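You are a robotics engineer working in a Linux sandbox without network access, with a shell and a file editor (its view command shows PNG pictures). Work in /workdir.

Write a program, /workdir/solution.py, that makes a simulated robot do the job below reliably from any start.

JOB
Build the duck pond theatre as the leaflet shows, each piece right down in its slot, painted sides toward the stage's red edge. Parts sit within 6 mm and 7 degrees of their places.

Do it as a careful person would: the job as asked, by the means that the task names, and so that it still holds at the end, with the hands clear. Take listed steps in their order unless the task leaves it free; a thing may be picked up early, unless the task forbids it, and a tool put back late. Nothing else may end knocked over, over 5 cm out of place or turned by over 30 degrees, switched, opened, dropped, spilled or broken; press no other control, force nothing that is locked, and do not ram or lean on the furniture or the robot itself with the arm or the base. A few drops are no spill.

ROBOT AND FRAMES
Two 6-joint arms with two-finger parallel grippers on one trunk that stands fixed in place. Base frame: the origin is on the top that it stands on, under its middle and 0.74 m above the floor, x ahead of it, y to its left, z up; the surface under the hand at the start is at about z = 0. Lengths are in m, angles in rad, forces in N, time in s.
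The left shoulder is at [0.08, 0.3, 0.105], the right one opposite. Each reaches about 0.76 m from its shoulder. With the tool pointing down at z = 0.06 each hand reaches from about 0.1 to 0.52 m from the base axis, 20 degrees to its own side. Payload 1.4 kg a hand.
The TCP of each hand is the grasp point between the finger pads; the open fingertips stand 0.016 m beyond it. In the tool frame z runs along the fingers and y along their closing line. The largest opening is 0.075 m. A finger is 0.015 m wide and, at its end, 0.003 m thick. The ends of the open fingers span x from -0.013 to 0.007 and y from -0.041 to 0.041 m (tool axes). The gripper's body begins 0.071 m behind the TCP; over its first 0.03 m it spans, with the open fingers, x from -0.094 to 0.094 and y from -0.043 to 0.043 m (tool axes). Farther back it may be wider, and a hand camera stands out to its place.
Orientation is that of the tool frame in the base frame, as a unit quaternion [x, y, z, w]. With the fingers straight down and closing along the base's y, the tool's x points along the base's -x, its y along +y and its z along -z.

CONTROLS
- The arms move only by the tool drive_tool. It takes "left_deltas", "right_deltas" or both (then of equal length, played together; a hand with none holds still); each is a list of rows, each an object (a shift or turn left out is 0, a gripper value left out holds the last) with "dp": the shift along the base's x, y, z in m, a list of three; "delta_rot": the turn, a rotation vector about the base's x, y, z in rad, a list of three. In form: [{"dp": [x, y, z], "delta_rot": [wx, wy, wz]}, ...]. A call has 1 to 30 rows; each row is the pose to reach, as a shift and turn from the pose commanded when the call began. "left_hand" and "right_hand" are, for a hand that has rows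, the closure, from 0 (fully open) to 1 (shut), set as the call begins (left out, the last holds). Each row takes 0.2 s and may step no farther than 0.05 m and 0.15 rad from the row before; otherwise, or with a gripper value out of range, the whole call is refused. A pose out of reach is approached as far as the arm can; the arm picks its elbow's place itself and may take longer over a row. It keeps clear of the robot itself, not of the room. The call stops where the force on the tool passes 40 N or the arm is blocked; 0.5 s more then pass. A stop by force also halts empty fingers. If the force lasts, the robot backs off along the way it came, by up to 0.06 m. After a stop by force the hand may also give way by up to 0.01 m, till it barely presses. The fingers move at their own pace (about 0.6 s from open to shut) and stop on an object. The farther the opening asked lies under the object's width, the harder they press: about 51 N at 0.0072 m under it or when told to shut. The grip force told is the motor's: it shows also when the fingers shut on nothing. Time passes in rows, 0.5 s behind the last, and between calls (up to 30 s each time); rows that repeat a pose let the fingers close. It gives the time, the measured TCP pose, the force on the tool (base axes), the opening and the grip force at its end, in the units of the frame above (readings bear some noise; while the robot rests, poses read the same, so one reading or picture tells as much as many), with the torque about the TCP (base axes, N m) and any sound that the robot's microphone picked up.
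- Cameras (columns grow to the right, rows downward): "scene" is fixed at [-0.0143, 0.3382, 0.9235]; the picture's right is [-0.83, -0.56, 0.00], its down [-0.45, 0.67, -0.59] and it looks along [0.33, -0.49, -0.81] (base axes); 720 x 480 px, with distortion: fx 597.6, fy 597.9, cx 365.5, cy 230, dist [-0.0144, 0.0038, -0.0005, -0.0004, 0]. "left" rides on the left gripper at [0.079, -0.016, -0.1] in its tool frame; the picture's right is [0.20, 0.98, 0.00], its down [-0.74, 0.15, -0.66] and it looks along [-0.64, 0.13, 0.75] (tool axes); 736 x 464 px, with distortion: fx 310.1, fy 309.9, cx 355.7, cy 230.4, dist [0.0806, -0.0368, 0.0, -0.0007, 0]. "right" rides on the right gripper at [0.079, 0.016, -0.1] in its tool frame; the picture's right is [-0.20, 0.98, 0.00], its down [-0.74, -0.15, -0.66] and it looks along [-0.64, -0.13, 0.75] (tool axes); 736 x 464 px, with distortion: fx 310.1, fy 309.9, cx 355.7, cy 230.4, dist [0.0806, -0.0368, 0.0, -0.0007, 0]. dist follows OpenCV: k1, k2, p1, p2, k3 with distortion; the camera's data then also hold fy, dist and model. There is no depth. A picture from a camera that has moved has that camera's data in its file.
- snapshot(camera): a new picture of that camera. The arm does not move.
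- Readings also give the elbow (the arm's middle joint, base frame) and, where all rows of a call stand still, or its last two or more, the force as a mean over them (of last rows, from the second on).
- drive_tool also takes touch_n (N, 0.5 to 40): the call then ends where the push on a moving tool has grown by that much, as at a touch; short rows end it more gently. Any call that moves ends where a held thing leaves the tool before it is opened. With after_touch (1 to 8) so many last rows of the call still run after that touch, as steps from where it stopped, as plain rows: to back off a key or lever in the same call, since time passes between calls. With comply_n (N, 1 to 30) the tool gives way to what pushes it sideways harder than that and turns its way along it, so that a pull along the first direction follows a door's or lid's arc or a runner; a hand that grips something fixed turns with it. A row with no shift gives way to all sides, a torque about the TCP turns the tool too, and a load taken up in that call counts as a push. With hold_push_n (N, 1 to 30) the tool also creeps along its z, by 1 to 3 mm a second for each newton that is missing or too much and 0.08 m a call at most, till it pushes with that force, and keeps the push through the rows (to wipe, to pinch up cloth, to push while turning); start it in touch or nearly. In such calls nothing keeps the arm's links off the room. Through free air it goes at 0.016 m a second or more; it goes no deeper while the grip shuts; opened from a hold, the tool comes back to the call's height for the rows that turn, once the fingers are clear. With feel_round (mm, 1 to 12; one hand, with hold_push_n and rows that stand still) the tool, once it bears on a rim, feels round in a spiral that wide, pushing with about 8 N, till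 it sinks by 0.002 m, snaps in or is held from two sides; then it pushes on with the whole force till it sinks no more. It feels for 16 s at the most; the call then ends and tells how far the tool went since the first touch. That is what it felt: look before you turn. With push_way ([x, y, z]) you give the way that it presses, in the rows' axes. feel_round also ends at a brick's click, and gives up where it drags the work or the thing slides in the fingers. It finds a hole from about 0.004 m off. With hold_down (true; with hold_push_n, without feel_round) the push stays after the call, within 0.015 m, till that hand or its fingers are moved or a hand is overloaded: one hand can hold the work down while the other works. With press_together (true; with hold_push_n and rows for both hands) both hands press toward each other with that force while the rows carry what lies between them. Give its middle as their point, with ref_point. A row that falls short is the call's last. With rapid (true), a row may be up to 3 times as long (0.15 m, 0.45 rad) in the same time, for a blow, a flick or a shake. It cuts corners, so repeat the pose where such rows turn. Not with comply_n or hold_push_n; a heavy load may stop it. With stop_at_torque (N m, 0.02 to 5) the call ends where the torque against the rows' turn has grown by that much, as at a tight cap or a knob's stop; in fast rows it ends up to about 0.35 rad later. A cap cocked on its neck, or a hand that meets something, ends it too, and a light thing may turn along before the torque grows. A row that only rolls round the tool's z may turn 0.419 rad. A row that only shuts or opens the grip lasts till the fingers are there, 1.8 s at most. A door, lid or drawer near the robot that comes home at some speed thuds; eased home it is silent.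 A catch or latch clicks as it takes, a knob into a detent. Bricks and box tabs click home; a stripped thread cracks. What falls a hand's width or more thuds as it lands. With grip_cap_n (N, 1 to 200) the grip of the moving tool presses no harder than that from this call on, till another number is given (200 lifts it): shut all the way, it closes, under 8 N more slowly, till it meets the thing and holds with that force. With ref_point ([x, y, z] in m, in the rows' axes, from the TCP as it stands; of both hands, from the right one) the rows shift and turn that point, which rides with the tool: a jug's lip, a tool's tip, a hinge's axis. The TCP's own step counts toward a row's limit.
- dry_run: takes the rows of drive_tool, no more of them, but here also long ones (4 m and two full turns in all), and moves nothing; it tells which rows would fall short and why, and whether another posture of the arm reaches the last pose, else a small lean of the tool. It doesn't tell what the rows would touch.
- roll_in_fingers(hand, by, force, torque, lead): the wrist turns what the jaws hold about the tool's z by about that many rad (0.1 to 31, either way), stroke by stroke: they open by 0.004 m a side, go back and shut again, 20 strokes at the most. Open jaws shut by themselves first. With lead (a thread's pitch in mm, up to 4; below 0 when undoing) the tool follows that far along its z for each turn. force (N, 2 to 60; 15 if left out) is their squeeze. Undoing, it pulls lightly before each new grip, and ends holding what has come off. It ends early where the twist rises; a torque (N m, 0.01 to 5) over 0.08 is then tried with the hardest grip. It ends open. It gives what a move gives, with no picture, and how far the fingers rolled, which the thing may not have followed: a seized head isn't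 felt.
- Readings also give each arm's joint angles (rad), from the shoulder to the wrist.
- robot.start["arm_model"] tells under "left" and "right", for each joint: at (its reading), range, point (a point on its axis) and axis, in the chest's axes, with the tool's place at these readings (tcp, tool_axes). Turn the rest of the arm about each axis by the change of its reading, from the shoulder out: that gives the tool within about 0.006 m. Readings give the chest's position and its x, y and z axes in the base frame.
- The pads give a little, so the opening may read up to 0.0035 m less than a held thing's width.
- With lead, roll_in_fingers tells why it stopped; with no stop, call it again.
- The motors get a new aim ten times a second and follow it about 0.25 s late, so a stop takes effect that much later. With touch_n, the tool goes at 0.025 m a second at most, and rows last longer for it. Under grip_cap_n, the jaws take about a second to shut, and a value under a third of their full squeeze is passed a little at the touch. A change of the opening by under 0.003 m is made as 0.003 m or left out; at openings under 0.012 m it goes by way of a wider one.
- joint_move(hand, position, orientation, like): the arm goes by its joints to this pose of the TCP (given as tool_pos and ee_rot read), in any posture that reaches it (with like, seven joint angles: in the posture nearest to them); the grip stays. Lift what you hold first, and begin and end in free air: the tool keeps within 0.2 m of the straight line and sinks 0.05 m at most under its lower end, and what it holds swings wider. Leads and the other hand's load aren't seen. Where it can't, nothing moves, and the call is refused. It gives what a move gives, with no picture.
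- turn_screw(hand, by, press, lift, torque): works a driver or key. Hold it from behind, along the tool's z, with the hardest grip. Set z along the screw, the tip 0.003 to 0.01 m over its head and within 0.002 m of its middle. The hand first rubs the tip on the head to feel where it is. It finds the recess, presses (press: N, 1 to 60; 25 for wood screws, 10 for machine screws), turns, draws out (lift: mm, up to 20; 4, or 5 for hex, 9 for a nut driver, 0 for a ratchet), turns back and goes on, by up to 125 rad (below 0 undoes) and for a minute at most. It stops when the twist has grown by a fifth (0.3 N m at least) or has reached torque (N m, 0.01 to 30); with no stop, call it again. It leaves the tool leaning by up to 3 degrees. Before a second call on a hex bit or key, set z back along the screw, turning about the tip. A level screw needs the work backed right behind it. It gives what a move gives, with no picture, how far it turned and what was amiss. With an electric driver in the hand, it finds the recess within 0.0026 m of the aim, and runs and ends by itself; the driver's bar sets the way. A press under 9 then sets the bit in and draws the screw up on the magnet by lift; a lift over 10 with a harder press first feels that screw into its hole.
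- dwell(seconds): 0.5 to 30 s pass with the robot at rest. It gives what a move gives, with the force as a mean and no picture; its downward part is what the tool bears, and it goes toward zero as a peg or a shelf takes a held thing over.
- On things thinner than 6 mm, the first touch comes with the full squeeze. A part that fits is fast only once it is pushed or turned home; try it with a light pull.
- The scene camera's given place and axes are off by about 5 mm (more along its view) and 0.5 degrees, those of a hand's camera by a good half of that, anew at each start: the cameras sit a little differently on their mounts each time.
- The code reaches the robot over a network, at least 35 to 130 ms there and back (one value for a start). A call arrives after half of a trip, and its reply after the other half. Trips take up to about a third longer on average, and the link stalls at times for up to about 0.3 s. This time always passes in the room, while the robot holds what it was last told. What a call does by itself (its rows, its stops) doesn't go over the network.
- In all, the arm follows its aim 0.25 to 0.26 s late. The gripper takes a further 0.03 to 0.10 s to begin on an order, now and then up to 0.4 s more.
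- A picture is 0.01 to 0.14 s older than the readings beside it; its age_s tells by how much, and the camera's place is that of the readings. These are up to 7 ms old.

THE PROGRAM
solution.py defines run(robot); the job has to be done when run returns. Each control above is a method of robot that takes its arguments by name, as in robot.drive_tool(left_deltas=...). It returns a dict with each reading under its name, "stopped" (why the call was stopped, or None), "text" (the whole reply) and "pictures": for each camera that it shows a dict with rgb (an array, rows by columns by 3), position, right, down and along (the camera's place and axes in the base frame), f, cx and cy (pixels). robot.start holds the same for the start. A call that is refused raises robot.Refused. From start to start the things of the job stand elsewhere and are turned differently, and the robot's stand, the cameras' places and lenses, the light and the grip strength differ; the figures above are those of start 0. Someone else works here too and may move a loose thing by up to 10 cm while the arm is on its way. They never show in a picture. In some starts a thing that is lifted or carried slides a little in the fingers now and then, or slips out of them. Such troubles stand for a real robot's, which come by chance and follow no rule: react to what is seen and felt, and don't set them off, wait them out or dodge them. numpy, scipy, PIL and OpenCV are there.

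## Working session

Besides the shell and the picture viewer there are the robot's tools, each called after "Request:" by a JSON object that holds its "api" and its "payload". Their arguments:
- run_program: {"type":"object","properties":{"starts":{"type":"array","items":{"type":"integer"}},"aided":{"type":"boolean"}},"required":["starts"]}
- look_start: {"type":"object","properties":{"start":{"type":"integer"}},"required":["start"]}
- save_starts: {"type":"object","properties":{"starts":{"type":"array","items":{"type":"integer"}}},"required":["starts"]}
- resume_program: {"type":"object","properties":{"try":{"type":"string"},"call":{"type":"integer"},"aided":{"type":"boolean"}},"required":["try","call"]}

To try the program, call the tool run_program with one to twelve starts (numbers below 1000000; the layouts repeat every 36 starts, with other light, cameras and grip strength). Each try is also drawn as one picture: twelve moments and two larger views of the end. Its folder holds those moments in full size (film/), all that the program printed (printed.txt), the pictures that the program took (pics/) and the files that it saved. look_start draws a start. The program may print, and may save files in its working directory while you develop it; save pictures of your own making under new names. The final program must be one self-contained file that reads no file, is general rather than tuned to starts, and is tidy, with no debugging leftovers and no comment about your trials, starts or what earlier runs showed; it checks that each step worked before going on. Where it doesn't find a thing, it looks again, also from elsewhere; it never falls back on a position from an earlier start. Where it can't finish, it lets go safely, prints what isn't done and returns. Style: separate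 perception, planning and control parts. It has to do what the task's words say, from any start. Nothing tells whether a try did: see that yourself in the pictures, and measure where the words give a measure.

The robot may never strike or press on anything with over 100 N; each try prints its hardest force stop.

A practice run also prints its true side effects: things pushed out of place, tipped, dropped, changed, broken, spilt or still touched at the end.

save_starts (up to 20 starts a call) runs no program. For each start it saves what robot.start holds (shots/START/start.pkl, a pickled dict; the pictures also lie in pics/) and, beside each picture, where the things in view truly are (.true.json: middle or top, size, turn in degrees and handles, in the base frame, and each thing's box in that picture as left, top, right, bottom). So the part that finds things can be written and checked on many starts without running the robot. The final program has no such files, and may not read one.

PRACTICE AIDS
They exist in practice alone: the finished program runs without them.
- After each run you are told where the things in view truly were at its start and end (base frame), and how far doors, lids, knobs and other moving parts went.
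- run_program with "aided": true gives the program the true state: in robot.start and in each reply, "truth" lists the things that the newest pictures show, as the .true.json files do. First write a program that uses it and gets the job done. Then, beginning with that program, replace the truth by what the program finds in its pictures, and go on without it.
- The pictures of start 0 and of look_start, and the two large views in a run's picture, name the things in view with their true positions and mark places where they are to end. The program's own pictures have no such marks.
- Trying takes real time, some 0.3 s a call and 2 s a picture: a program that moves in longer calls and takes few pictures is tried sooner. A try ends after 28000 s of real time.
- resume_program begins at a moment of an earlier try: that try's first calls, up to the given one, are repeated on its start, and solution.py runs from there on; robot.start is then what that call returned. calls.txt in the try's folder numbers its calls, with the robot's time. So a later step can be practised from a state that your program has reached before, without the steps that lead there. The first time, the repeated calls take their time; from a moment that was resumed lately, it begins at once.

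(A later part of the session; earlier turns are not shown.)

```bash
cd /workdir; cat src/p7_plan.py
```

```text
# ======================================================================================
# Planning
# ======================================================================================


def other(hand):
    return HANDS[hand == "left"]


def nearest(bodies, centres, radii, horizon=0.04):
    """For each set of balls the least distance to the bodies, up to the horizon."""
    points, radii = centres.reshape(-1, 3).T.copy(), np.broadcast_to(radii, centres.shape[:-1]).ravel()
    least = np.full(len(radii), horizon)

    def near(local, low, high, chosen):
        return np.maximum(low[:, None] - local, local - high[:, None]).max(0) - radii[chosen] < least[chosen]

    for body in bodies:
        local = body.pose[:3, :3].T @ (points - body.pose[:3, 3:])
        some = np.flatnonzero(near(local, body.shape.low, body.shape.high, np.s_[:]))
        for solid, box in zip(body.shape.solids, body.shape.boxes) if len(some) else ():
            few = some[near(local.take(some, 1), *box, some)]
            if len(few):
                least[few] = np.minimum(least[few], solid.distance(local.take(few, 1).T) - radii[few])
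    return least.reshape(centres.shape[:-1]).min(-1)


def between(first, first_radii, second, second_radii):
    """The least distance between two sets of balls, or between those of each pair in two stacks of sets."""
    if first.ndim == 3:
        pairs = zip(first, np.broadcast_to(second, (len(first), *second.shape[-2:])))
        return np.array([between(a, first_radii, b, second_radii) for a, b in pairs])
    return ((cdist(first, second) - second_radii).min(1) - first_radii).min()


class Space:
    """The room that one arm has, with a certain gap between its fingers and perhaps a piece between them."""
    LEAST_MARGIN = 0.045

    def __init__(self, world, hand, gap, held=None, grip=None, without=(), extra=(), alone=False):
        self.world, self.hand, self.chain, self.gap, self.stand = world, hand, CHAINS[hand], gap, world.belief.stand(hand)
        self.bodies = [*extra] + [body for body in world.obstacles() if body is not held and body not in without]
        self.load = None if held is None else carry(grip, held.shape.points[held.shape.rank < 0.12])
        self.errors = world.belief.joint_errors(hand, world.belief.readings[hand], np.zeros(6))
        self.rivals = []
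        if not alone:
            self.beside(world.belief.joints(other(hand)))

    def beside(self, q, gap=None):
        """Keeps clear of the other arm at these joint angles, in truth and as the robot reckons it."""
        self.rivals.append((self.world.arm_balls(other(self.hand), q, gap), self.world.read_balls(other(self.hand), q, gap)))
        return self

    def near_seat(self, piece, play=SLOT_PLAY):
        self.bodies = [self.world.giving_way(body, piece, play) for body in self.bodies]
        return self

    def balls(self, q):
        return carry(self.stand, self.chain.balls(q, self.gap))

    def solve(self, tool):
        return self.chain.solve(inverse(self.stand) @ tool)

    def tool(self, q):
        return self.stand @ self.chain.tool(q)

    def margin(self, q):
        return np.minimum(self.chain.margin(q), self.chain.margin(q - self.errors))

    def clearance(self, q):
        """For a stack of joint angles; where a joint is too near its limit there is none."""
        reached = self.margin(q) > self.LEAST_MARGIN
        result, q = np.full(len(q), -1.0), q[reached]
        if len(q):
            centres, radii = self.balls(q), self.chain.radii
            if self.load is not None:
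                centres = np.concatenate([carry(self.tool(q), self.load), centres], 1)
                radii = np.r_[np.full(len(self.load), MM), radii]
            least = nearest(self.bodies, centres[:, :-5], radii[:-5])
            least = np.minimum(least, 2 * (between(centres[:, :-15], radii[:-15], centres[:, -9:], radii[-9:]) - 0.012))
            for true, read in self.rivals:
                apart = between(centres, radii, true, self.chain.berth)
                near = apart < 0.08
                reckoned = between(self.world.read_balls(self.hand, q[near], self.gap), self.chain.radii, read, self.chain.berth)
                least[near] = np.min([least[near], apart[near], reckoned - 0.003], 0)
            result[reached] = least
        return result

    def line(self, tool, shift, step=0.004):
        """Joint angles along a straight shift of the tool."""
        count = int(np.ceil(np.linalg.norm(shift) / step))
        return self.solve(shifted(tool, np.linspace(0, 1, count + 1)[:, None] * shift))

    def way_out(self, tool):
        """The best straight shift in the plane of the pads that takes the fingers clear, and the clearance on it."""
        best = (-np.inf, None, -1)
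        for angle in np.radians([0, 20, -20, 40, -40, 65, -65, 90, -90]):
            way = tool[:3, :3] @ (np.sin(angle), 0, -np.cos(angle))
            clearances = self.clearance(self.line(tool, 0.1 * way, 0.005))
            for end in range(3, len(clearances)):
                least = clearances[:end + 1].min()
                if clearances[end] > 0.0105 and least > -0.002:
                    score = min(least, 0.004) * 1000 - 0.4 * abs(angle) - 0.08 * end + 70 * min(clearances[end], 0.018)
                    best = max(best, (score, 0.005 * end * way, least), key=lambda option: option[0])
        return best[1:]


class Router:
    """Finds paths in joint space that keep more room the farther they are from their ends."""
    ROOM = 0.018
    WEIGHTS = np.array([0.45, 0.45, 0.35, 0.26, 0.2, 0.12])

    def __init__(self, space, start, goal, rng):
        self.space, self.rng, self.ends = space, rng, np.array([start, goal])
        space.LEAST_MARGIN = min(space.LEAST_MARGIN, space.margin(self.ends).min() - 0.005)
        self.at_ends = np.maximum(space.clearance(self.ends), (-0.03, -0.004))

    def length(self, step):
        return np.linalg.norm(step * self.WEIGHTS, axis=-1)

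    def free(self, a, b):
        q = np.linspace(a, b, int(self.length(b - a) / 0.006) + 2)
        needed = np.minimum(self.room, (self.at_ends - 0.0015 + 0.12 * self.length(q[:, None] - self.ends)).min(1))
        return all((self.space.clearance(q[part]) >= needed[part]).all() for part in (np.s_[3::6], np.s_[:]))

    def route(self):
        for self.room in (self.ROOM, self.ROOM / 2):
            path = list(self.ends) if self.free(*self.ends) else self._grown()
            if path:
                return self._shortened(path)
        return None

    def _roomier(self, q):
        """A short step from these joint angles that gains room and height."""
        way, best = np.zeros(6), []
        for length, scatter in ((0.006, 1), (0.012, 0.3), (0.025, 0.2), (0.04, 0.12)):
            ways = unit(way + scatter * self.rng.normal(size=(60, 6)))
            nodes = q + length * ways / self.WEIGHTS
            gains = self.space.clearance(nodes) + 0.1 * self.space.tool(nodes)[:, 2, 3] + 0.04 * np.minimum(self.space.margin(nodes), 0.3)
            order = np.argsort(-gains)
            way, best = unit(ways[order[:4]].mean(0)), [nodes[order[0]]] + best
        return next((node for node in best if self.free(q, node)), q)

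    def _grown(self):
        """Grows two trees from the ends till they meet: first out of the narrows, then at random."""
        chain = self.space.chain
        low, high = np.maximum(self.ends.min(0) - 0.8, chain.LOW), np.minimum(self.ends.max(0) + 0.8, chain.HIGH)
        trees = [[[end]] for end in self.ends]
        for attempt in range(700):
            grown, opposite = trees[attempt % 2], trees[1 - attempt % 2]
            if attempt < 10 or self.rng.random() < 0.05:
                branch = grown[-1] if attempt < 10 else grown[self.rng.integers(len(grown))]
                node = self._roomier(branch[-1])
            else:
                aim = self.rng.uniform(low, high)
                branch = min(grown, key=lambda path: self.length(path[-1] - aim))
                node = branch[-1] + (aim - branch[-1]) * min(1, self.rng.uniform(0.04, 0.16) / self.length(aim - branch[-1]))
            if self.free(branch[-1], node):
                grown.append(branch + [node])
                meeting = min(opposite, key=lambda path: self.length(path[-1] - node))
                if self.free(node, meeting[-1]):
                    path = grown[-1] + meeting[::-1]
                    return path[::-1] if attempt % 2 else path
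        return None

    def _shortened(self, path):
        kept, here = [path[0]], 0
        while here < len(path) - 1:
            here = next(k for k in range(len(path) - 1, here, -1) if k == here + 1 or self.free(path[here], path[k]))
            kept.append(path[here])
        return kept


class Grasp:
    """A hand, the tool's pose in the frame of the piece that it takes, and the piece's width there. If it takes
    the piece from the other hand, the offer is that arm's joint angles."""
    OPENING, RELEASE = 0.010, 0.005

    def __init__(self, hand, tool, width, opening=OPENING):
        self.hand, self.tool, self.width, self.open_gap, self.offer = hand, tool, width, width + opening, None
        self.by_faces = abs(tool[0, 1]) > 0.7

    def aim(self, place, planned):
        """The tool's pose for a piece that is found a little off the planned place. Fingers that go for its edges
        need not turn with it."""
        return pose((place @ self.tool)[:3, 3], ((place if self.by_faces else planned) @ self.tool)[:3, :3])


def thickness(piece):
    return piece.shape.handle.high[2] - piece.shape.handle.low[2]


Pinches = collections.namedtuple("Pinches", "tools marks width")


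def face_pinches(piece):
    """Poses of the tool that pinch the piece by its faces, with a mark for how well each holds it."""
    solid = piece.shape.handle
    step = np.clip((solid.high - solid.low)[:2] / 12, 0.003, 0.011)
    middle = (solid.high + solid.low) / 2
    offsets = [np.arange(-int(h / s), int(h / s) + 1) * s for h, s in zip((solid.high - solid.low)[:2] / 2, step)]
    spots = np.array([(middle[2], middle[0] + y, middle[1] + z) for y in offsets[0] for z in offsets[1]])
    tools, marks = [], []
    for side, tilt in itertools.product((1, -1), np.radians(np.arange(-170, 181, 10))):
        axes = about(0, tilt) @ np.array([[0, side, 0], [side, 0, 0], [0, 0, -1]])
        frames = pose(spots - axes @ PINCH, axes)
        cover = (solid.distance(carry(frames, PAD)) < -0.0008).mean(1)
        roots = carry(frames, [(x, 0, -0.055) for x in np.linspace(-0.09, 0.005, 12)])
        kept = (cover > 0.45) & (piece.shape.distance(roots).min(1) > 0)
        mark = 4 * np.minimum(cover, 0.85) - 14 * np.abs(spots[:, 1]) - 3 * spots[:, 2] - 0.3 * min(tilt ** 2, 2)
        tools.append(frames[kept])
        marks.append(mark[kept])
    return Pinches(np.concatenate(tools), np.concatenate(marks), thickness(piece))


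def askew(pinches):
    """The same pinches with the fingers leaning toward either face, which a loose piece follows as they shut."""
    leans = pose(PINCH, about(0, np.array([-0.25, -0.12, 0.12, 0.25]))) @ pose(-PINCH)
    return Pinches(np.concatenate([pinches.tools @ lean for lean in leans]), (pinches.marks - [[1], [0], [0], [1]]).ravel(), pinches.width)


def edge_pinches(piece, rng, count=30):
    """Sets of poses in which the fingertips pinch a lying piece from above by two opposite edges."""
    solid, down = piece.shape.solids[0], np.array([-np.sign(piece.pose[2, 0]), 0, 0])
    depth = solid.high[2] - solid.low[2]
    rim = np.insert(solid.outline, 0, solid.low[2] + depth / 2, 1)
    points, ways, _ = sampled(zip(rim, np.roll(rim, -1, 0)), 0.003)
    spans, normals = points - points[:, None], np.cross(ways, (1, 0, 0))
    widths, facing = np.linalg.norm(spans, axis=2), (unit(spans) * normals).sum(2)
    facing = np.minimum(facing, facing.T)
    pairs = np.argwhere((facing > 0.93) & (widths > 0.01) & (widths < 0.06))
    flips, skews, tilts, reaches = np.array(list(itertools.product(
        (0, np.pi), np.linspace(-0.3, 0.3, 7), np.linspace(-0.8, 0.8, 9), np.array([0.2, 0.5, 0.75]) * depth))).T
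    for first, second in rng.permutation(pairs)[:count]:
        middle, across, width = (points[first] + points[second]) / 2, unit(spans[first, second]), widths[first, second]
        axes = np.c_[np.cross(across, down), across, down] @ about(2, flips) @ about(0, skews) @ about(1, tilts)
        tips = middle + np.outer(reaches - depth / 2 - 0.005 * np.abs(np.sin(tilts)), down)
        bites = reaches - width / 2 * np.abs(skews)
        marks = 20 * facing[first, second] - 60 * abs(middle[1]) + 400 * np.minimum(bites, 0.006) - 3 * np.abs(skews) - np.abs(tilts)
        yield Pinches(pose(tips - axes @ FINGERTIP, axes)[bites > 0.002], marks[bites > 0.002], width)


class Station:
    """Where a hand takes a piece, or leaves it in its seat, with a mark for how well each grasp suits that."""

    def __init__(self, world, piece, hand, pinches, room, play, at_seat):
        rise, (tools, _, width) = piece.part.gate + 0.005, pinches
        places = [world.goal(piece) @ piece.part.way_in(h) if at_seat else shifted(piece.pose, h * UP) for h in (0, rise)]
        self.tools, self.room, self.exits = places[0] @ tools, room, {}
        gap = width + (Grasp.RELEASE if at_seat else Grasp.OPENING)
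        self.open = Space(world, hand, gap, without=[piece], alone=True)
        shut = Space(world, hand, width, without=[piece], alone=True)
        if at_seat:
            self.open.near_seat(piece, play), shut.near_seat(piece, play)
        low, high = (shut.solve(place @ tools) for place in places)
        margins = np.minimum(shut.margin(low), shut.margin(high))
        self.marks = np.full(len(tools), -np.inf)
        self.open.LEAST_MARGIN = shut.LEAST_MARGIN = 0.03 + 12 * room
        reached = np.flatnonzero(margins > shut.LEAST_MARGIN)
        for batch in np.array_split(reached, len(reached) // 200 + 1) if len(reached) else ():
            least = self.open.clearance(low[batch])
            batch, least = batch[least > room], least[least > room]
            least = np.minimum(least, shut.clearance(high[batch]))
            self.marks[batch] = np.where(least > room, 7 * np.minimum(margins[batch], 0.2) + 400 * np.minimum(least, 0.005), -np.inf)
        self.open.bodies.append(Body(piece.shape, places[0]))

    def has_exit(self, index):
        if index not in self.exits:
            out, least = self.open.way_out(self.tools[index])
            self.exits[index] = out is not None and least > min(self.room - 0.001, 0.001)
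        return self.exits[index]


def can_set_in(world, piece):
    """Whether the hand that holds the piece can bring it to its seat as it is held now."""
    held = Pinches(inverse(world.belief[piece.name])[None], 0, thickness(piece))
    return world.is_pinched(piece) and np.isfinite(Station(world, piece, world.holder(piece), held, -0.0015, SLOT_PLAY, True).marks[0])


def find_offer(world, piece, give, take, rng):
    """Joint angles at which one hand holds the piece out for the other, or None."""
    grasps, radii, berth = (give, take), CHAINS[give.hand].radii, CHAINS[give.hand].berth
    giver = Space(world, give.hand, give.open_gap, piece, inverse(give.tool), alone=True)
    taker = Space(world, take.hand, take.open_gap, without=[piece], alone=True)
    spots = carry(world.trunk.pose, rng.uniform((0.15, -0.2, 0.18), (0.45, 0.2, 0.45), (6000, 3)))
    frames = pose(spots, Rotation.from_quat(rng.normal(size=(len(spots), 4))).as_matrix())
    for _ in range(4):
        margins = np.min([space.margin(space.solve(frames @ grasp.tool @ pose((0, 0, back))))
                          for space, grasp in zip((giver, taker), grasps) for back in (0, -0.05)], 0)
        order = np.argsort(frames[:, 2, 3] - 2 * np.minimum(margins, 0.25))[:60]
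        frames, margins = frames[order[margins[order] > 0]], margins[order[margins[order] > 0]]
        if len(frames) == 0:
            return None
        q = giver.solve(frames @ give.tool), taker.solve(frames @ take.tool)
        read = [world.read_balls(grasp.hand, angles, grasp.open_gap) for grasp, angles in zip(grasps, q)]
        room = np.min([giver.clearance(q[0]) - 0.022, taker.clearance(q[1]) - 0.022, 0.1 * margins,
                       between(giver.balls(q[0]), radii, taker.balls(q[1]), berth), between(read[0], radii, read[1], berth)], 0)
        best = np.argsort(-room)[:15]
        for k in best[room[best] > 0.008][:2]:
            sides = [Space(world, grasp.hand, grasp.open_gap, without=[piece], extra=[Body(piece.shape, frames[k])],
                           alone=True).beside(rival[k], max(give.open_gap, take.open_gap)) for grasp, rival in zip(grasps, q[::-1])]
            if all(side.way_out(frames[k] @ grasp.tool)[1] > 0.002 for side, grasp in zip(sides, grasps)):
                return q[0][k]
        frames = np.repeat(frames[best], 100, 0)
        frames = pose(frames[:, :3, 3] + rng.normal(0, 0.03, (len(frames), 3)),
                      Rotation.from_rotvec(rng.normal(0, 0.2, (len(frames), 3))).as_matrix() @ frames[:, :3, :3])
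    return None


def rooms_between(firsts, seconds):
    """For each pair of grasps from the two lists, about how far apart the hands are while both hold the piece."""
    chain = CHAINS[firsts[0].hand]
    few = np.r_[0:len(chain.hand):5, -9:-5]
    a, b = (np.array([carry(g.tool, CHAINS[g.hand].hand_balls(g.open_gap)[few]) for g in grasps]) for grasps in (firsts, seconds))
    radii = chain.hand[few, 3]
    gaps = (cdist(balls, b.reshape(-1, 3)).reshape(len(few), len(b), -1) - radii[:, None, None] for balls in a)
    return np.array([(gap.min(0) - radii).min(1) for gap in gaps]) - 0.01


class GraspPlanner:
    """Finds the shortest chain of grasps, from hand to hand, that takes a piece to its seat."""

    def __init__(self, world, piece, rng, room, play):
        self.world, self.piece, self.rng, self.holder = world, piece, rng, world.holder(piece)
        self.faces = face_pinches(piece)
        self.station = functools.partial(Station, world, piece, room=room, play=play)
        self.goals = {hand: self.station(hand, self.faces, at_seat=True) for hand in HANDS}

    def direct(self):
        """A grasp that serves from where the piece stands to its seat."""
        starts = {hand: self.station(hand, self.faces, at_seat=False) for hand in HANDS if not self.holder}
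        options = [(self.faces.marks[k] + both[k], hand, k) for hand in starts
                   for both in [np.minimum(starts[hand].marks, self.goals[hand].marks)] for k in np.flatnonzero(np.isfinite(both))]
        for _, hand, k in sorted(options, reverse=True)[:60]:
            if starts[hand].has_exit(k) and self.goals[hand].has_exit(k):
                return Grasp(hand, self.faces.tools[k], self.faces.width)
        return None

    def indirect(self, *choices):
        """The next grasp of the best chain with one or two changes of hand. A piece that is not held yet
        is taken by one of these sets of pinches."""
        if self.holder:
            held = Grasp(self.holder, inverse(self.world.belief[self.piece.name]), self.world.belief.gaps[self.holder])
            held.mark, held.has_exit = 0, lambda: True
            firsts = {self.holder: [held]}
        else:
            firsts = {hand: [grasp for pinches in choices for grasp in
                             self._some(hand, pinches, self.station(hand, pinches, at_seat=False), 400 // len(choices))] for hand in HANDS}
        lasts = {hand: self._some(hand, self.faces, self.goals[hand], 80) for hand in HANDS}
        short = [chain for hand in firsts for chain in self._chains(firsts[hand], lasts[other(hand)])]
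        long = (chain for hand in firsts for chain in self._chains(firsts[hand], self._some(other(hand), self.faces, None, 300), lasts[hand]))
        for chains in (short, long):
            chains = (grasps for _, grasps in sorted(chains, key=lambda chain: -chain[0]) if grasps[0].has_exit() and grasps[-1].has_exit())
            for grasps in itertools.islice(chains, 15):
                offers = (find_offer(self.world, self.piece, *pair, self.rng) for pair in zip(grasps, grasps[1:]))
                grasps[1].offer = next(offers)
                if grasps[1].offer is not None and all(offer is not None for offer in offers):
                    return grasps[1] if self.holder else grasps[0]
        return None

    def _some(self, hand, pinches, station, count):
        """A varied choice among the pinches that suit a station, or among all."""
        marks, grasps = pinches.marks + (station.marks if station else 0), []
        for k in np.argsort(-marks - 1.5 * self.rng.gumbel(size=len(marks)))[:min(count, np.isfinite(marks).sum())]:
            grasps.append(Grasp(hand, pinches.tools[k], pinches.width))
            grasps[-1].mark, grasps[-1].has_exit = marks[k], functools.partial(Station.has_exit, station, k)
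        return grasps

    def _chains(self, firsts, seconds, thirds=None):
        """For each second grasp, a first and perhaps a third that go well with it, and the chain's mark."""
        sides = [firsts] if thirds is None else [firsts, thirds]
        if not seconds or not all(sides):
            return []
        marks, partners = np.array([grasp.mark for grasp in seconds]), []
        for side in sides:
            rooms = rooms_between(seconds, side)
            fits = np.where(rooms > 0.005, 150 * np.minimum(rooms, 0.035), -np.inf) + [grasp.mark for grasp in side]
            fits = fits + 0.4 * self.rng.gumbel(size=fits.shape)
            marks = marks + fits.max(1)
            partners.append([side[k] for k in fits.argmax(1)])
        return [(mark, (first, second, *third)) for mark, second, first, *third in zip(marks, seconds, *partners) if np.isfinite(mark)]


def choose_grasp(world, piece, rng):
    """The next grasp on the piece's way: roomy rather than tight, by one hand rather than by two, and square
    on its faces rather than askew or by its edges."""
    planners = []
    for room, play in ((0.0025, 0), (0.001, SLOT_PLAY / 3), (0.0005, 0.8 * SLOT_PLAY)):
        planners.append(GraspPlanner(world, piece, rng, room, play))
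        if grasp := planners[-1].direct():
            return grasp
    faces = planners[0].faces
    for choices in [[faces]] + world.is_loose(piece) * [[askew(faces)], list(edge_pinches(piece, rng))]:
        if grasp := planners[0].indirect(*choices) or planners[2].indirect(*choices):
            return grasp
    return None


def choose_drag(world, piece, grasp):
    """A piece that is lifted by its edges far from its middle swings down. This tells the shift that brings its middle
    toward where the fingers have room, or None if there is no need or no way."""
    tool, space = piece.pose @ grasp.tool, Space(world, grasp.hand, grasp.open_gap, without=[piece], alone=True)
    shift = (carry(tool, FINGERTIP) - piece.middle) * (1, 1, 0)
    free = np.minimum.accumulate(space.clearance(space.line(shifted(tool, 0.002 * UP), shift))) > 0
    return free.mean() * shift if free.mean() > 0.3 and np.linalg.norm(shift) > 0.05 else None


def choose_steadying(world, piece):
    """A grasp whose wide open fingers go round the top of a leaning piece and close where it would stand upright."""
    (tools, _, width), opening = face_pinches(piece), 0.028
    heights = carry(tools, PINCH[None])[:, 0, 2]
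    places = world.leaning(piece, 0) @ tools[heights > heights.max() - 0.02]
    options = []
    for hand in HANDS:
        space = Space(world, hand, width + opening, alone=True)
        q = space.solve(places)
        free = Space(world, hand, width + opening, without=[piece], alone=True).clearance(q)
        marks = 7 * np.minimum(space.margin(q), 0.2) + 100 * np.minimum(free, 0.015) - 5 * np.abs(places[:, 1, 3])
        options += [(marks[k], space, places[k]) for k in np.flatnonzero((free > 0.005) & (space.clearance(q) > 0.001))]
    for _, space, tool in sorted(options, key=lambda option: -option[0])[:40]:
        if space.way_out(tool)[1] > 0.001:
            return Grasp(space.hand, inverse(piece.pose) @ tool, width, opening)
    return None


def choose_rest(space, rng):
    """A pose of the tool at which its load and it are as low as can be, 0.02 m over a bare part of the table."""
    tools = space.tool(rng.uniform(space.chain.LOW, space.chain.HIGH, (20000, 6)))
    points = carry(tools, np.r_[space.load[::8], space.chain.hand_balls(space.gap)[::8]])
    tools = shifted(tools, np.outer(0.025 - points[..., 2].min(1), UP))
    heights = carry(tools, space.load[::8])[..., 2].mean(1)
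    order = np.argsort(heights)
    order = order[(space.margin(space.solve(tools[order])) > 0.15) & (np.abs(tools[order, :2, 3]) < (0.25, 0.5)).all(1)][:600]
    free = order[space.clearance(space.solve(tools[order])) > 0.016]
    return tools[free[0]] if len(free) else None


def choose_view(world, space, hand, points, facing, rng, distance=0.15, room=0.02):
    """Joint angles from which the hand's camera sees the points best: from the side they face, and from no
    nearer than the distance."""
    chain, mount, target, here = space.chain, world.belief[hand, "mount"], points.mean(0), world.belief.joints(hand)
    scene, rival = world.bodies(), world.arm_balls(other(hand))

    def framed(local):
        slopes = local[..., :2] / np.maximum(local[..., 2:], 1e-3)
        return np.minimum(1.05 - np.abs(slopes[..., 0]), np.minimum(slopes[..., 1] + 0.68, 0.6 * np.abs(slopes[..., 0]) - 0.05 - slopes[..., 1]))

    def share_seen(camera):
        eye = camera[:3, 3]
        lengths, rays = np.linalg.norm(points - eye, axis=1), unit(points - eye)
        seen = (trace(eye, rays, scene, 0.3 * MM)[0] > lengths - MM) & (framed(rays @ camera[:3, :3]) > 0)
        along = np.clip((rival - eye) @ rays.T, 0, lengths)
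        gaps = np.linalg.norm(eye + along[..., None] * rays - rival[:, None], axis=2)
        return (seen & (gaps > chain.radii[:, None]).all(0)).mean()

    q, best = rng.uniform(chain.LOW, chain.HIGH, (30000, 6)), []
    q[:, 0] = rng.uniform(-1.3, 1.7, len(q))
    for scatter in (0.25, 0.12, 0.06):
        cameras = space.tool(q) @ mount
        offsets = cameras[:, :3, 3] - target
        lengths = np.linalg.norm(offsets, axis=1)
        scores = np.log(np.maximum(offsets @ unit(np.asarray(facing, float)), 1e-3) / lengths) - np.abs(np.log(lengths / distance))
        scores += 4 * np.minimum(framed(carry(inverse(cameras), points[::len(points) // 7 + 1])), 0.2).mean(1)
        scores += 3 * np.minimum(np.sin(q[:, 4]), 0.6) - 0.06 * np.linalg.norm(q - here, axis=1)
        order = np.flatnonzero((space.margin(q) > 0.08) & (cameras[:, 2, 3] > 0.05) & (offsets[:, 2] > 0.01))
        order = order[np.argsort(-scores[order])][:300]
        order = order[space.clearance(q[order]) > room][:25]
        best = sorted(best + [(scores[k] + 3 * share_seen(cameras[k]), q[k]) for k in order], key=lambda option: -option[0])[:5]
        if not best:
            return None
        q = np.vstack([angles + rng.normal(0, scatter, (500, 6)) for _, angles in best])
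    return best[0][1]
```

```bash
cd /workdir; ls runs/027_start370/ runs/027_start370/film; cat src/p2_kit.py
```

```text
runs/027_start370/:
calls.txt
film
film.png
fits
full.txt
log.pkl
pics
printed.txt
solution.py
state

runs/027_start370/film:
00_0s.png
01_25s.png
02_132s.png
03_189s.png
04_275s.png
05_439s.png
06_613s.png
07_943s.png
08_1109s.png
09_1312s.png
10_1643s.png
11_1868s.png
# ======================================================================================
# The kit. All in mm. The board's frame: origin on the table under the stage's middle, x toward the back.
# A piece's frame: origin where its shoulder meets the middle of its tab, painted face toward -x.
# ======================================================================================

TABLE, WALL, DARK = (225, 195, 135), (205, 192, 175), (70, 70, 66)
MAT, WOOD, WOOD_SIDE = (85, 128, 115), (232, 208, 150), (135, 118, 80)
WHITE, HOLE, CARD_EDGE, CARD_BACK = (235, 235, 225), (70, 62, 48), (205, 208, 195), (136, 140, 131)
GRASS, POND, BANK, RED, YELLOW = (170, 225, 110), (155, 215, 250), (220, 160, 100), (175, 50, 45), (215, 170, 30)
BROWN, ORANGE = (110, 72, 42), (228, 112, 38)
TABLE_REACH = np.array([450, 650])
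MAT_TOP, RACK_TOP, STAGE_TOP, TAB_DEPTH = 9, 24, 29, 13
SLOT_WIDTH, PILLAR_HEIGHT, NOTCH_DEPTH, HOOK_LENGTH = 4.4, 128, 8, 15.5
SLOT_PLAY = 0.06  # rad that a card can lean either way in its slot
LEAFLET_LEAN = np.radians(30)


def tab(length, root=0, end=-TAB_DEPTH):
    half, knee = length / 2, end + 3 * np.sign(root - end)
    full, tip = (-2, 2, -half, half), (-0.7, 0.7, 1.3 - half, half - 1.3)
    return [Wedge((root, *full), (knee, *full), CARD_EDGE), Wedge((knee, *full), (end, *tip), CARD_EDGE)]


def card(outline, paint, decals, tab_length):
    return Shape([Prism(outline, (-2, 2), paint, CARD_EDGE, CARD_BACK, decals)] + tab(tab_length))


def sky_shape():
    outline = [(105, 0), (105, 140), (-42, 140), (-42, 132), (-62, 132), (-62, 140), (-105, 140), (-105, 0)]
    cloud = merged([ellipse(0, 20, 22, 7.5), ellipse(6, 26, 10, 8), ellipse(-8, 25, 8.5, 6)]) - (0, 20)
    return card(outline, (150, 205, 235), [(cloud + (57, 112), WHITE), (cloud + (1, 96), WHITE)], 100)


def hill_shape():
    light, dark, frame = ellipse(49.5, 0, 89.5, 76), ellipse(-50, 0, 94, 58), rectangle(-103, 103, 0, 90)
    dots = [(ellipse(y, z, 2), WHITE) for y, z in ((48, 62), (30, 58), (12, 50), (2, 38), (-14, 42), (-32, 47))]
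    return card(merged([light, dark], frame), (120, 185, 80), [(merged([dark], frame), (85, 155, 65))] + dots, 76)


def tree_shape(crown_colour, dot_colour):
    trunk = [(17.4, 0), (7, 13), (6, 62), (-6, 62), (-7, 13), (-17.4, 0)]
    crown = [ellipse(14.5, 70, 17.2), ellipse(-14.5, 70, 17.2), ellipse(0, 88, 21.8)]
    dots = [(ellipse(y, z, 2.7), dot_colour) for y, z in ((9, 98), (-8, 96), (6, 84), (18, 70), (-2, 68), (-17, 73))]
    return card(merged([trunk] + crown), BROWN, [(merged(crown), crown_colour)] + dots, 28)


def wave_shape(crests, height, paint, tab_length):
    top = np.c_[11.0 * np.arange(-crests + 1, crests), height - 5 * (np.arange(2 * crests - 1) % 2)]
    foam = np.r_[top - (0, 4.8), top[::-1] - (0, 7.0)]
    return card(np.r_[top, [(top[-1, 0], 0), (top[0, 0], 0)]], paint, [(foam, (190, 210, 215))], tab_length)


def duck_shape(scale, tab_length):
    head, beak = ellipse(13.5, 41.9, 14.2), ellipse(29, 40.5, 9.2, 3.9)
    outline = merged([ellipse(-0.9, 14.3, 27.7, 18.5), head, beak, [(-18.7, 27), (-34, 37), (-27.7, 13), (-18.7, 13)]])
    decals = [(merged([beak], rectangle(27.2, 45, 0, 60)), ORANGE), (ellipse(-5.2, 16, 14.7, 8.2), (180, 125, 20)),
              (ellipse(16.6, 45.3, 5.1), WHITE), (ellipse(17.9, 45, 2.6), DARK)]
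    return card(outline * scale, YELLOW, [(shape * scale, colour) for shape, colour in decals], tab_length)


def reed_shape():
    heads = [ellipse(10, 35, 4.1, 9), ellipse(-10, 35, 4.1, 9), ellipse(0, 49, 4.1, 9)]
    stalks = [[(12.8, 0), (14.6, 25.8), (-14.6, 25.8), (-12.8, 0)], rectangle(-3.2, 3.2, 20, 44), rectangle(8, 12, 20, 30),
              rectangle(-12, -8, 20, 30)]
    return card(merged(stalks + heads), (62, 130, 58), [(head, BROWN) for head in heads], 13)


def sun_shape():
    """Its origin is where its hook rests on an edge. It is pinched by its face and its hook."""
    disc = Prism(star(0, 0, 21, 17.2, 12, 15), (-5.4, -2.4), ORANGE, CARD_EDGE, CARD_BACK, [(ellipse(0, 0, 14.6), (240, 200, 25))])
    hook = [Wedge((0, -2.4, 5.4, -9, 9), (12, -2.4, 5.4, -9, 9), CARD_EDGE),
            Wedge((0, 2.4, 5.4, -9, 9), (-12.5, 2.4, 5.4, -9, 9), CARD_EDGE),
            Wedge((-12.5, 2.4, 5.4, -9, 9), (-HOOK_LENGTH, 3.4, 4.4, -9, 9), CARD_EDGE)]
    return Shape([disc] + hook, Prism(rectangle(-9, 9, -12.5, 12), (-5.4, 5.4), ORANGE, CARD_EDGE))


def pillar_shape():
    bands = [(rectangle(-18, 18, 0, 5), YELLOW), (rectangle(-18, 18, 44, 50), YELLOW)]
    shaft = Prism(rectangle(-18, 18, 0, PILLAR_HEIGHT), (-5, 5), RED, CARD_EDGE, CARD_BACK, bands)
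    return Shape([shaft] + tab(22) + tab(22, PILLAR_HEIGHT, PILLAR_HEIGHT + 10))


def arch_shape():
    """Its origin is the middle of its underside."""
    y = np.linspace(-128, 128, 25)
    outline = np.r_[np.c_[y, 39.3 - 13 * (y / 128) ** 2], [(128, 0), (-128, 0)]]
    stars = [(star(y, 18.7, r, 0.45 * r, 5, 90), YELLOW) for y, r in ((0, 11), (45, 9), (-45, 9), (90, 7), (-90, 7))]
    return Shape([Prism(outline, (-6.5, 6.5), RED, CARD_EDGE, CARD_BACK, [(rectangle(-128, 128, 0, 4), YELLOW)] + stars)])


class Part:
    """A part of the kit: its place in the racks, its seat in the theatre, and half the span of its tabs.

    Its gate is the height over the seat at which it may first catch, and it passes there best at an offset in x.
    It goes in leaning forward by so many rad, and so many more for each mm of height, to spare the wrist or a neighbour.
    """

    def __init__(self, name, shape, rack, seat, span, gate=TAB_DEPTH, offset=0, rests_on=(), lean=(0, 0)):
        self.name, self.shape, self.rests_on, self.lean = name, shape, rests_on, lean
        self.rack, self.seat = pose(np.r_[rack, RACK_TOP][:3] * MM), pose(np.r_[seat, STAGE_TOP][:3] * MM)
        self.span, self.gate, self.offset = span * MM, gate * MM, offset * MM
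        self.hangs, self.stands = len(rests_on) == 1, len(rests_on) == 2
        self.carrier = rests_on[0] if self.hangs else "stage"

    def way_in(self, height, offset=0.0):
        """Its pose at this height on the way in, in the frame of its seat."""
        lean = self.lean[0] + self.lean[1] * np.clip(height / MM - NOTCH_DEPTH, 0, 22)
        return pose((offset, 0, 0), about(1, -lean)) @ pose((0, 0, height))


def kit_list():
    """In the leaflet's order."""
    duckling, reed, pillar = duck_shape(0.583, 18), reed_shape(), pillar_shape()
    return [
        Part("sky", sky_shape(), (182, 267), (82, 0), 50, lean=(0.05, 0)),
        Part("sun", sun_shape(), (-81, 267, 59), (82, -52, STAGE_TOP + 132), 9, 23, -1.8, ["sky"], (0.05, 0.005)),
        Part("hill", hill_shape(), (182, -267), (54, 0), 38, lean=(0.05, 0)),
        Part("apple tree", tree_shape((50, 125, 58), (190, 55, 45)), (112, 322), (26, 66), 14),
        Part("cherry tree", tree_shape((215, 150, 175), WHITE), (112, 212), (26, -66), 14),
        Part("long wave", wave_shape(9, 30, (45, 88, 145), 58), (112, -267), (-2, 0), 29, lean=(0.05, 0)),
        Part("mother duck", duck_shape(1, 30), (42, 318.7), (-30, 42), 15),
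        Part("first duckling", duckling, (42, 204.4), (-30, -16), 9),
        Part("second duckling", duckling, (42, -205.6), (-30, -60), 9),
        Part("left reed", reed, (42, -275), (-58, 76), 6.5),
        Part("right reed", reed, (42, -340), (-58, -76), 6.5),
        Part("short wave", wave_shape(6, 17, (48, 130, 130), 44), (-23, 267), (-58, 0), 22),
        Part("left pillar", pillar, (-23, -222), (-84, 108), 11),
        Part("right pillar", pillar, (-23, -312), (-84, -108), 11),
        Part("arch", arch_shape(), (162, 0, MAT_TOP), (-84, 0, STAGE_TOP + PILLAR_HEIGHT), 108, 10, 0, ["left pillar", "right pillar"]),
    ]


def stage_shape(kit):
    slots = [(*part.seat[:2, 3] / MM, 2 * part.span / MM + 1) for part in kit if not part.rests_on]
    decals = [(rectangle(12, 98, -130, 130), GRASS), (rectangle(-98, -70, -130, 130), BANK)]
    for rim, colour in ((1.4, WHITE), (0, HOLE)):
        half = SLOT_WIDTH / 2 + rim
        decals += [(rectangle(x - half, x + half, y - size / 2 - rim, y + size / 2 + rim), colour) for x, y, size in slots]
    return Shape([Prism(rectangle(-98.5, 98, -130, 130), (MAT_TOP, STAGE_TOP), POND, (110, 95, 65), (140, 48, 42), decals, True)])


def board_shape():
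    """The mat, the racks and the sun's holder."""
    blocks = [rectangle(x - 11, x + 11, y - 95, y + 95) for x in (182, 112, 42, -23) for y in (267, -267)]
    blocks.append(rectangle(-96, -66, 237, 297))
    holder = Wedge((RACK_TOP, -83, -79, 251, 283), (59, -83, -79, 251, 283), CARD_EDGE)
    return Shape([Prism(rectangle(-113, 207, -380, 380), (0, MAT_TOP), MAT, (170, 145, 100), flat=True), holder]
                 + [Prism(block, (MAT_TOP, RACK_TOP), WOOD, WOOD_SIDE, flat=True) for block in blocks])


def leaflet_shape():
    """With the boldest patches of its print. Its origin is where the plane of its face meets the table."""
    green, blue, red = (85, 130, 55), (75, 120, 150), (110, 50, 50)
    patches = [(rectangle(-196.7, -105.7, 55.3, 85.7), green), (rectangle(-196.7, -105.7, 26, 55.3), blue),
               ([(176.3, 244.7), (105, 231.3), (113.7, 219), (186.3, 231.3)], green),
               ([(186.3, 231.3), (113.7, 219), (123.7, 207.3), (196, 219)], blue),
               ([(196, 219), (123.7, 207.3), (124.3, 199.7), (196.7, 213.3)], red),
               ([(64.3, 251.7), (25, 244.3), (25.7, 220.3), (63.7, 227.3)], blue),
               ([(-0.7, 226), (-74, 212.7), (-74, 188.7), (-0.7, 188.7)], (135, 165, 180)),
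               ([(-7, 75.7), (-33.3, 75), (-56.7, 70.7), (-76.7, 62.7), (-76.3, 17.7), (-6, 29.7)], red)]
    return Shape([Prism(rectangle(-210, 210, 6, 306), (0, 10), (200, 205, 200), WHITE, decals=patches)])


def room_shape(leaflet_reach):
    """What the arms keep away from besides the kit: the table, the walls, the shelves and, as long as the leaflet
    is not found, all the room that it may take."""
    blocks = [((-900, 900, -1200, 1200), (-100, 0)), ((440, 700, -1200, 1200), (0, 1000)),
              ((-900, 700, -900, -635), (0, 1000)), ((130, 700, 580, 1500), (0, 1000))]
    leaflet = Wedge((0, 220, 500, -330, 310), (280, 370, 500, -330, 310), WALL)
    return Shape([Wedge((low, *box), (high, *box), WALL) for box, (low, high) in blocks] + [leaflet] * leaflet_reach)


def trunk_shape():
    """The robot's mast, its head and its shoulders, in its base frame."""
    blocks = [((-65, 65, -65, 65), (0, 800)), ((-50, 250, -70, 70), (580, 780))]
    blocks += [((5, 115, y - 55, y + 55), (0, 150)) for y in (300, -300)]
    return Shape([Wedge((low, *box), (high, *box), DARK) for box, (low, high) in blocks])
```

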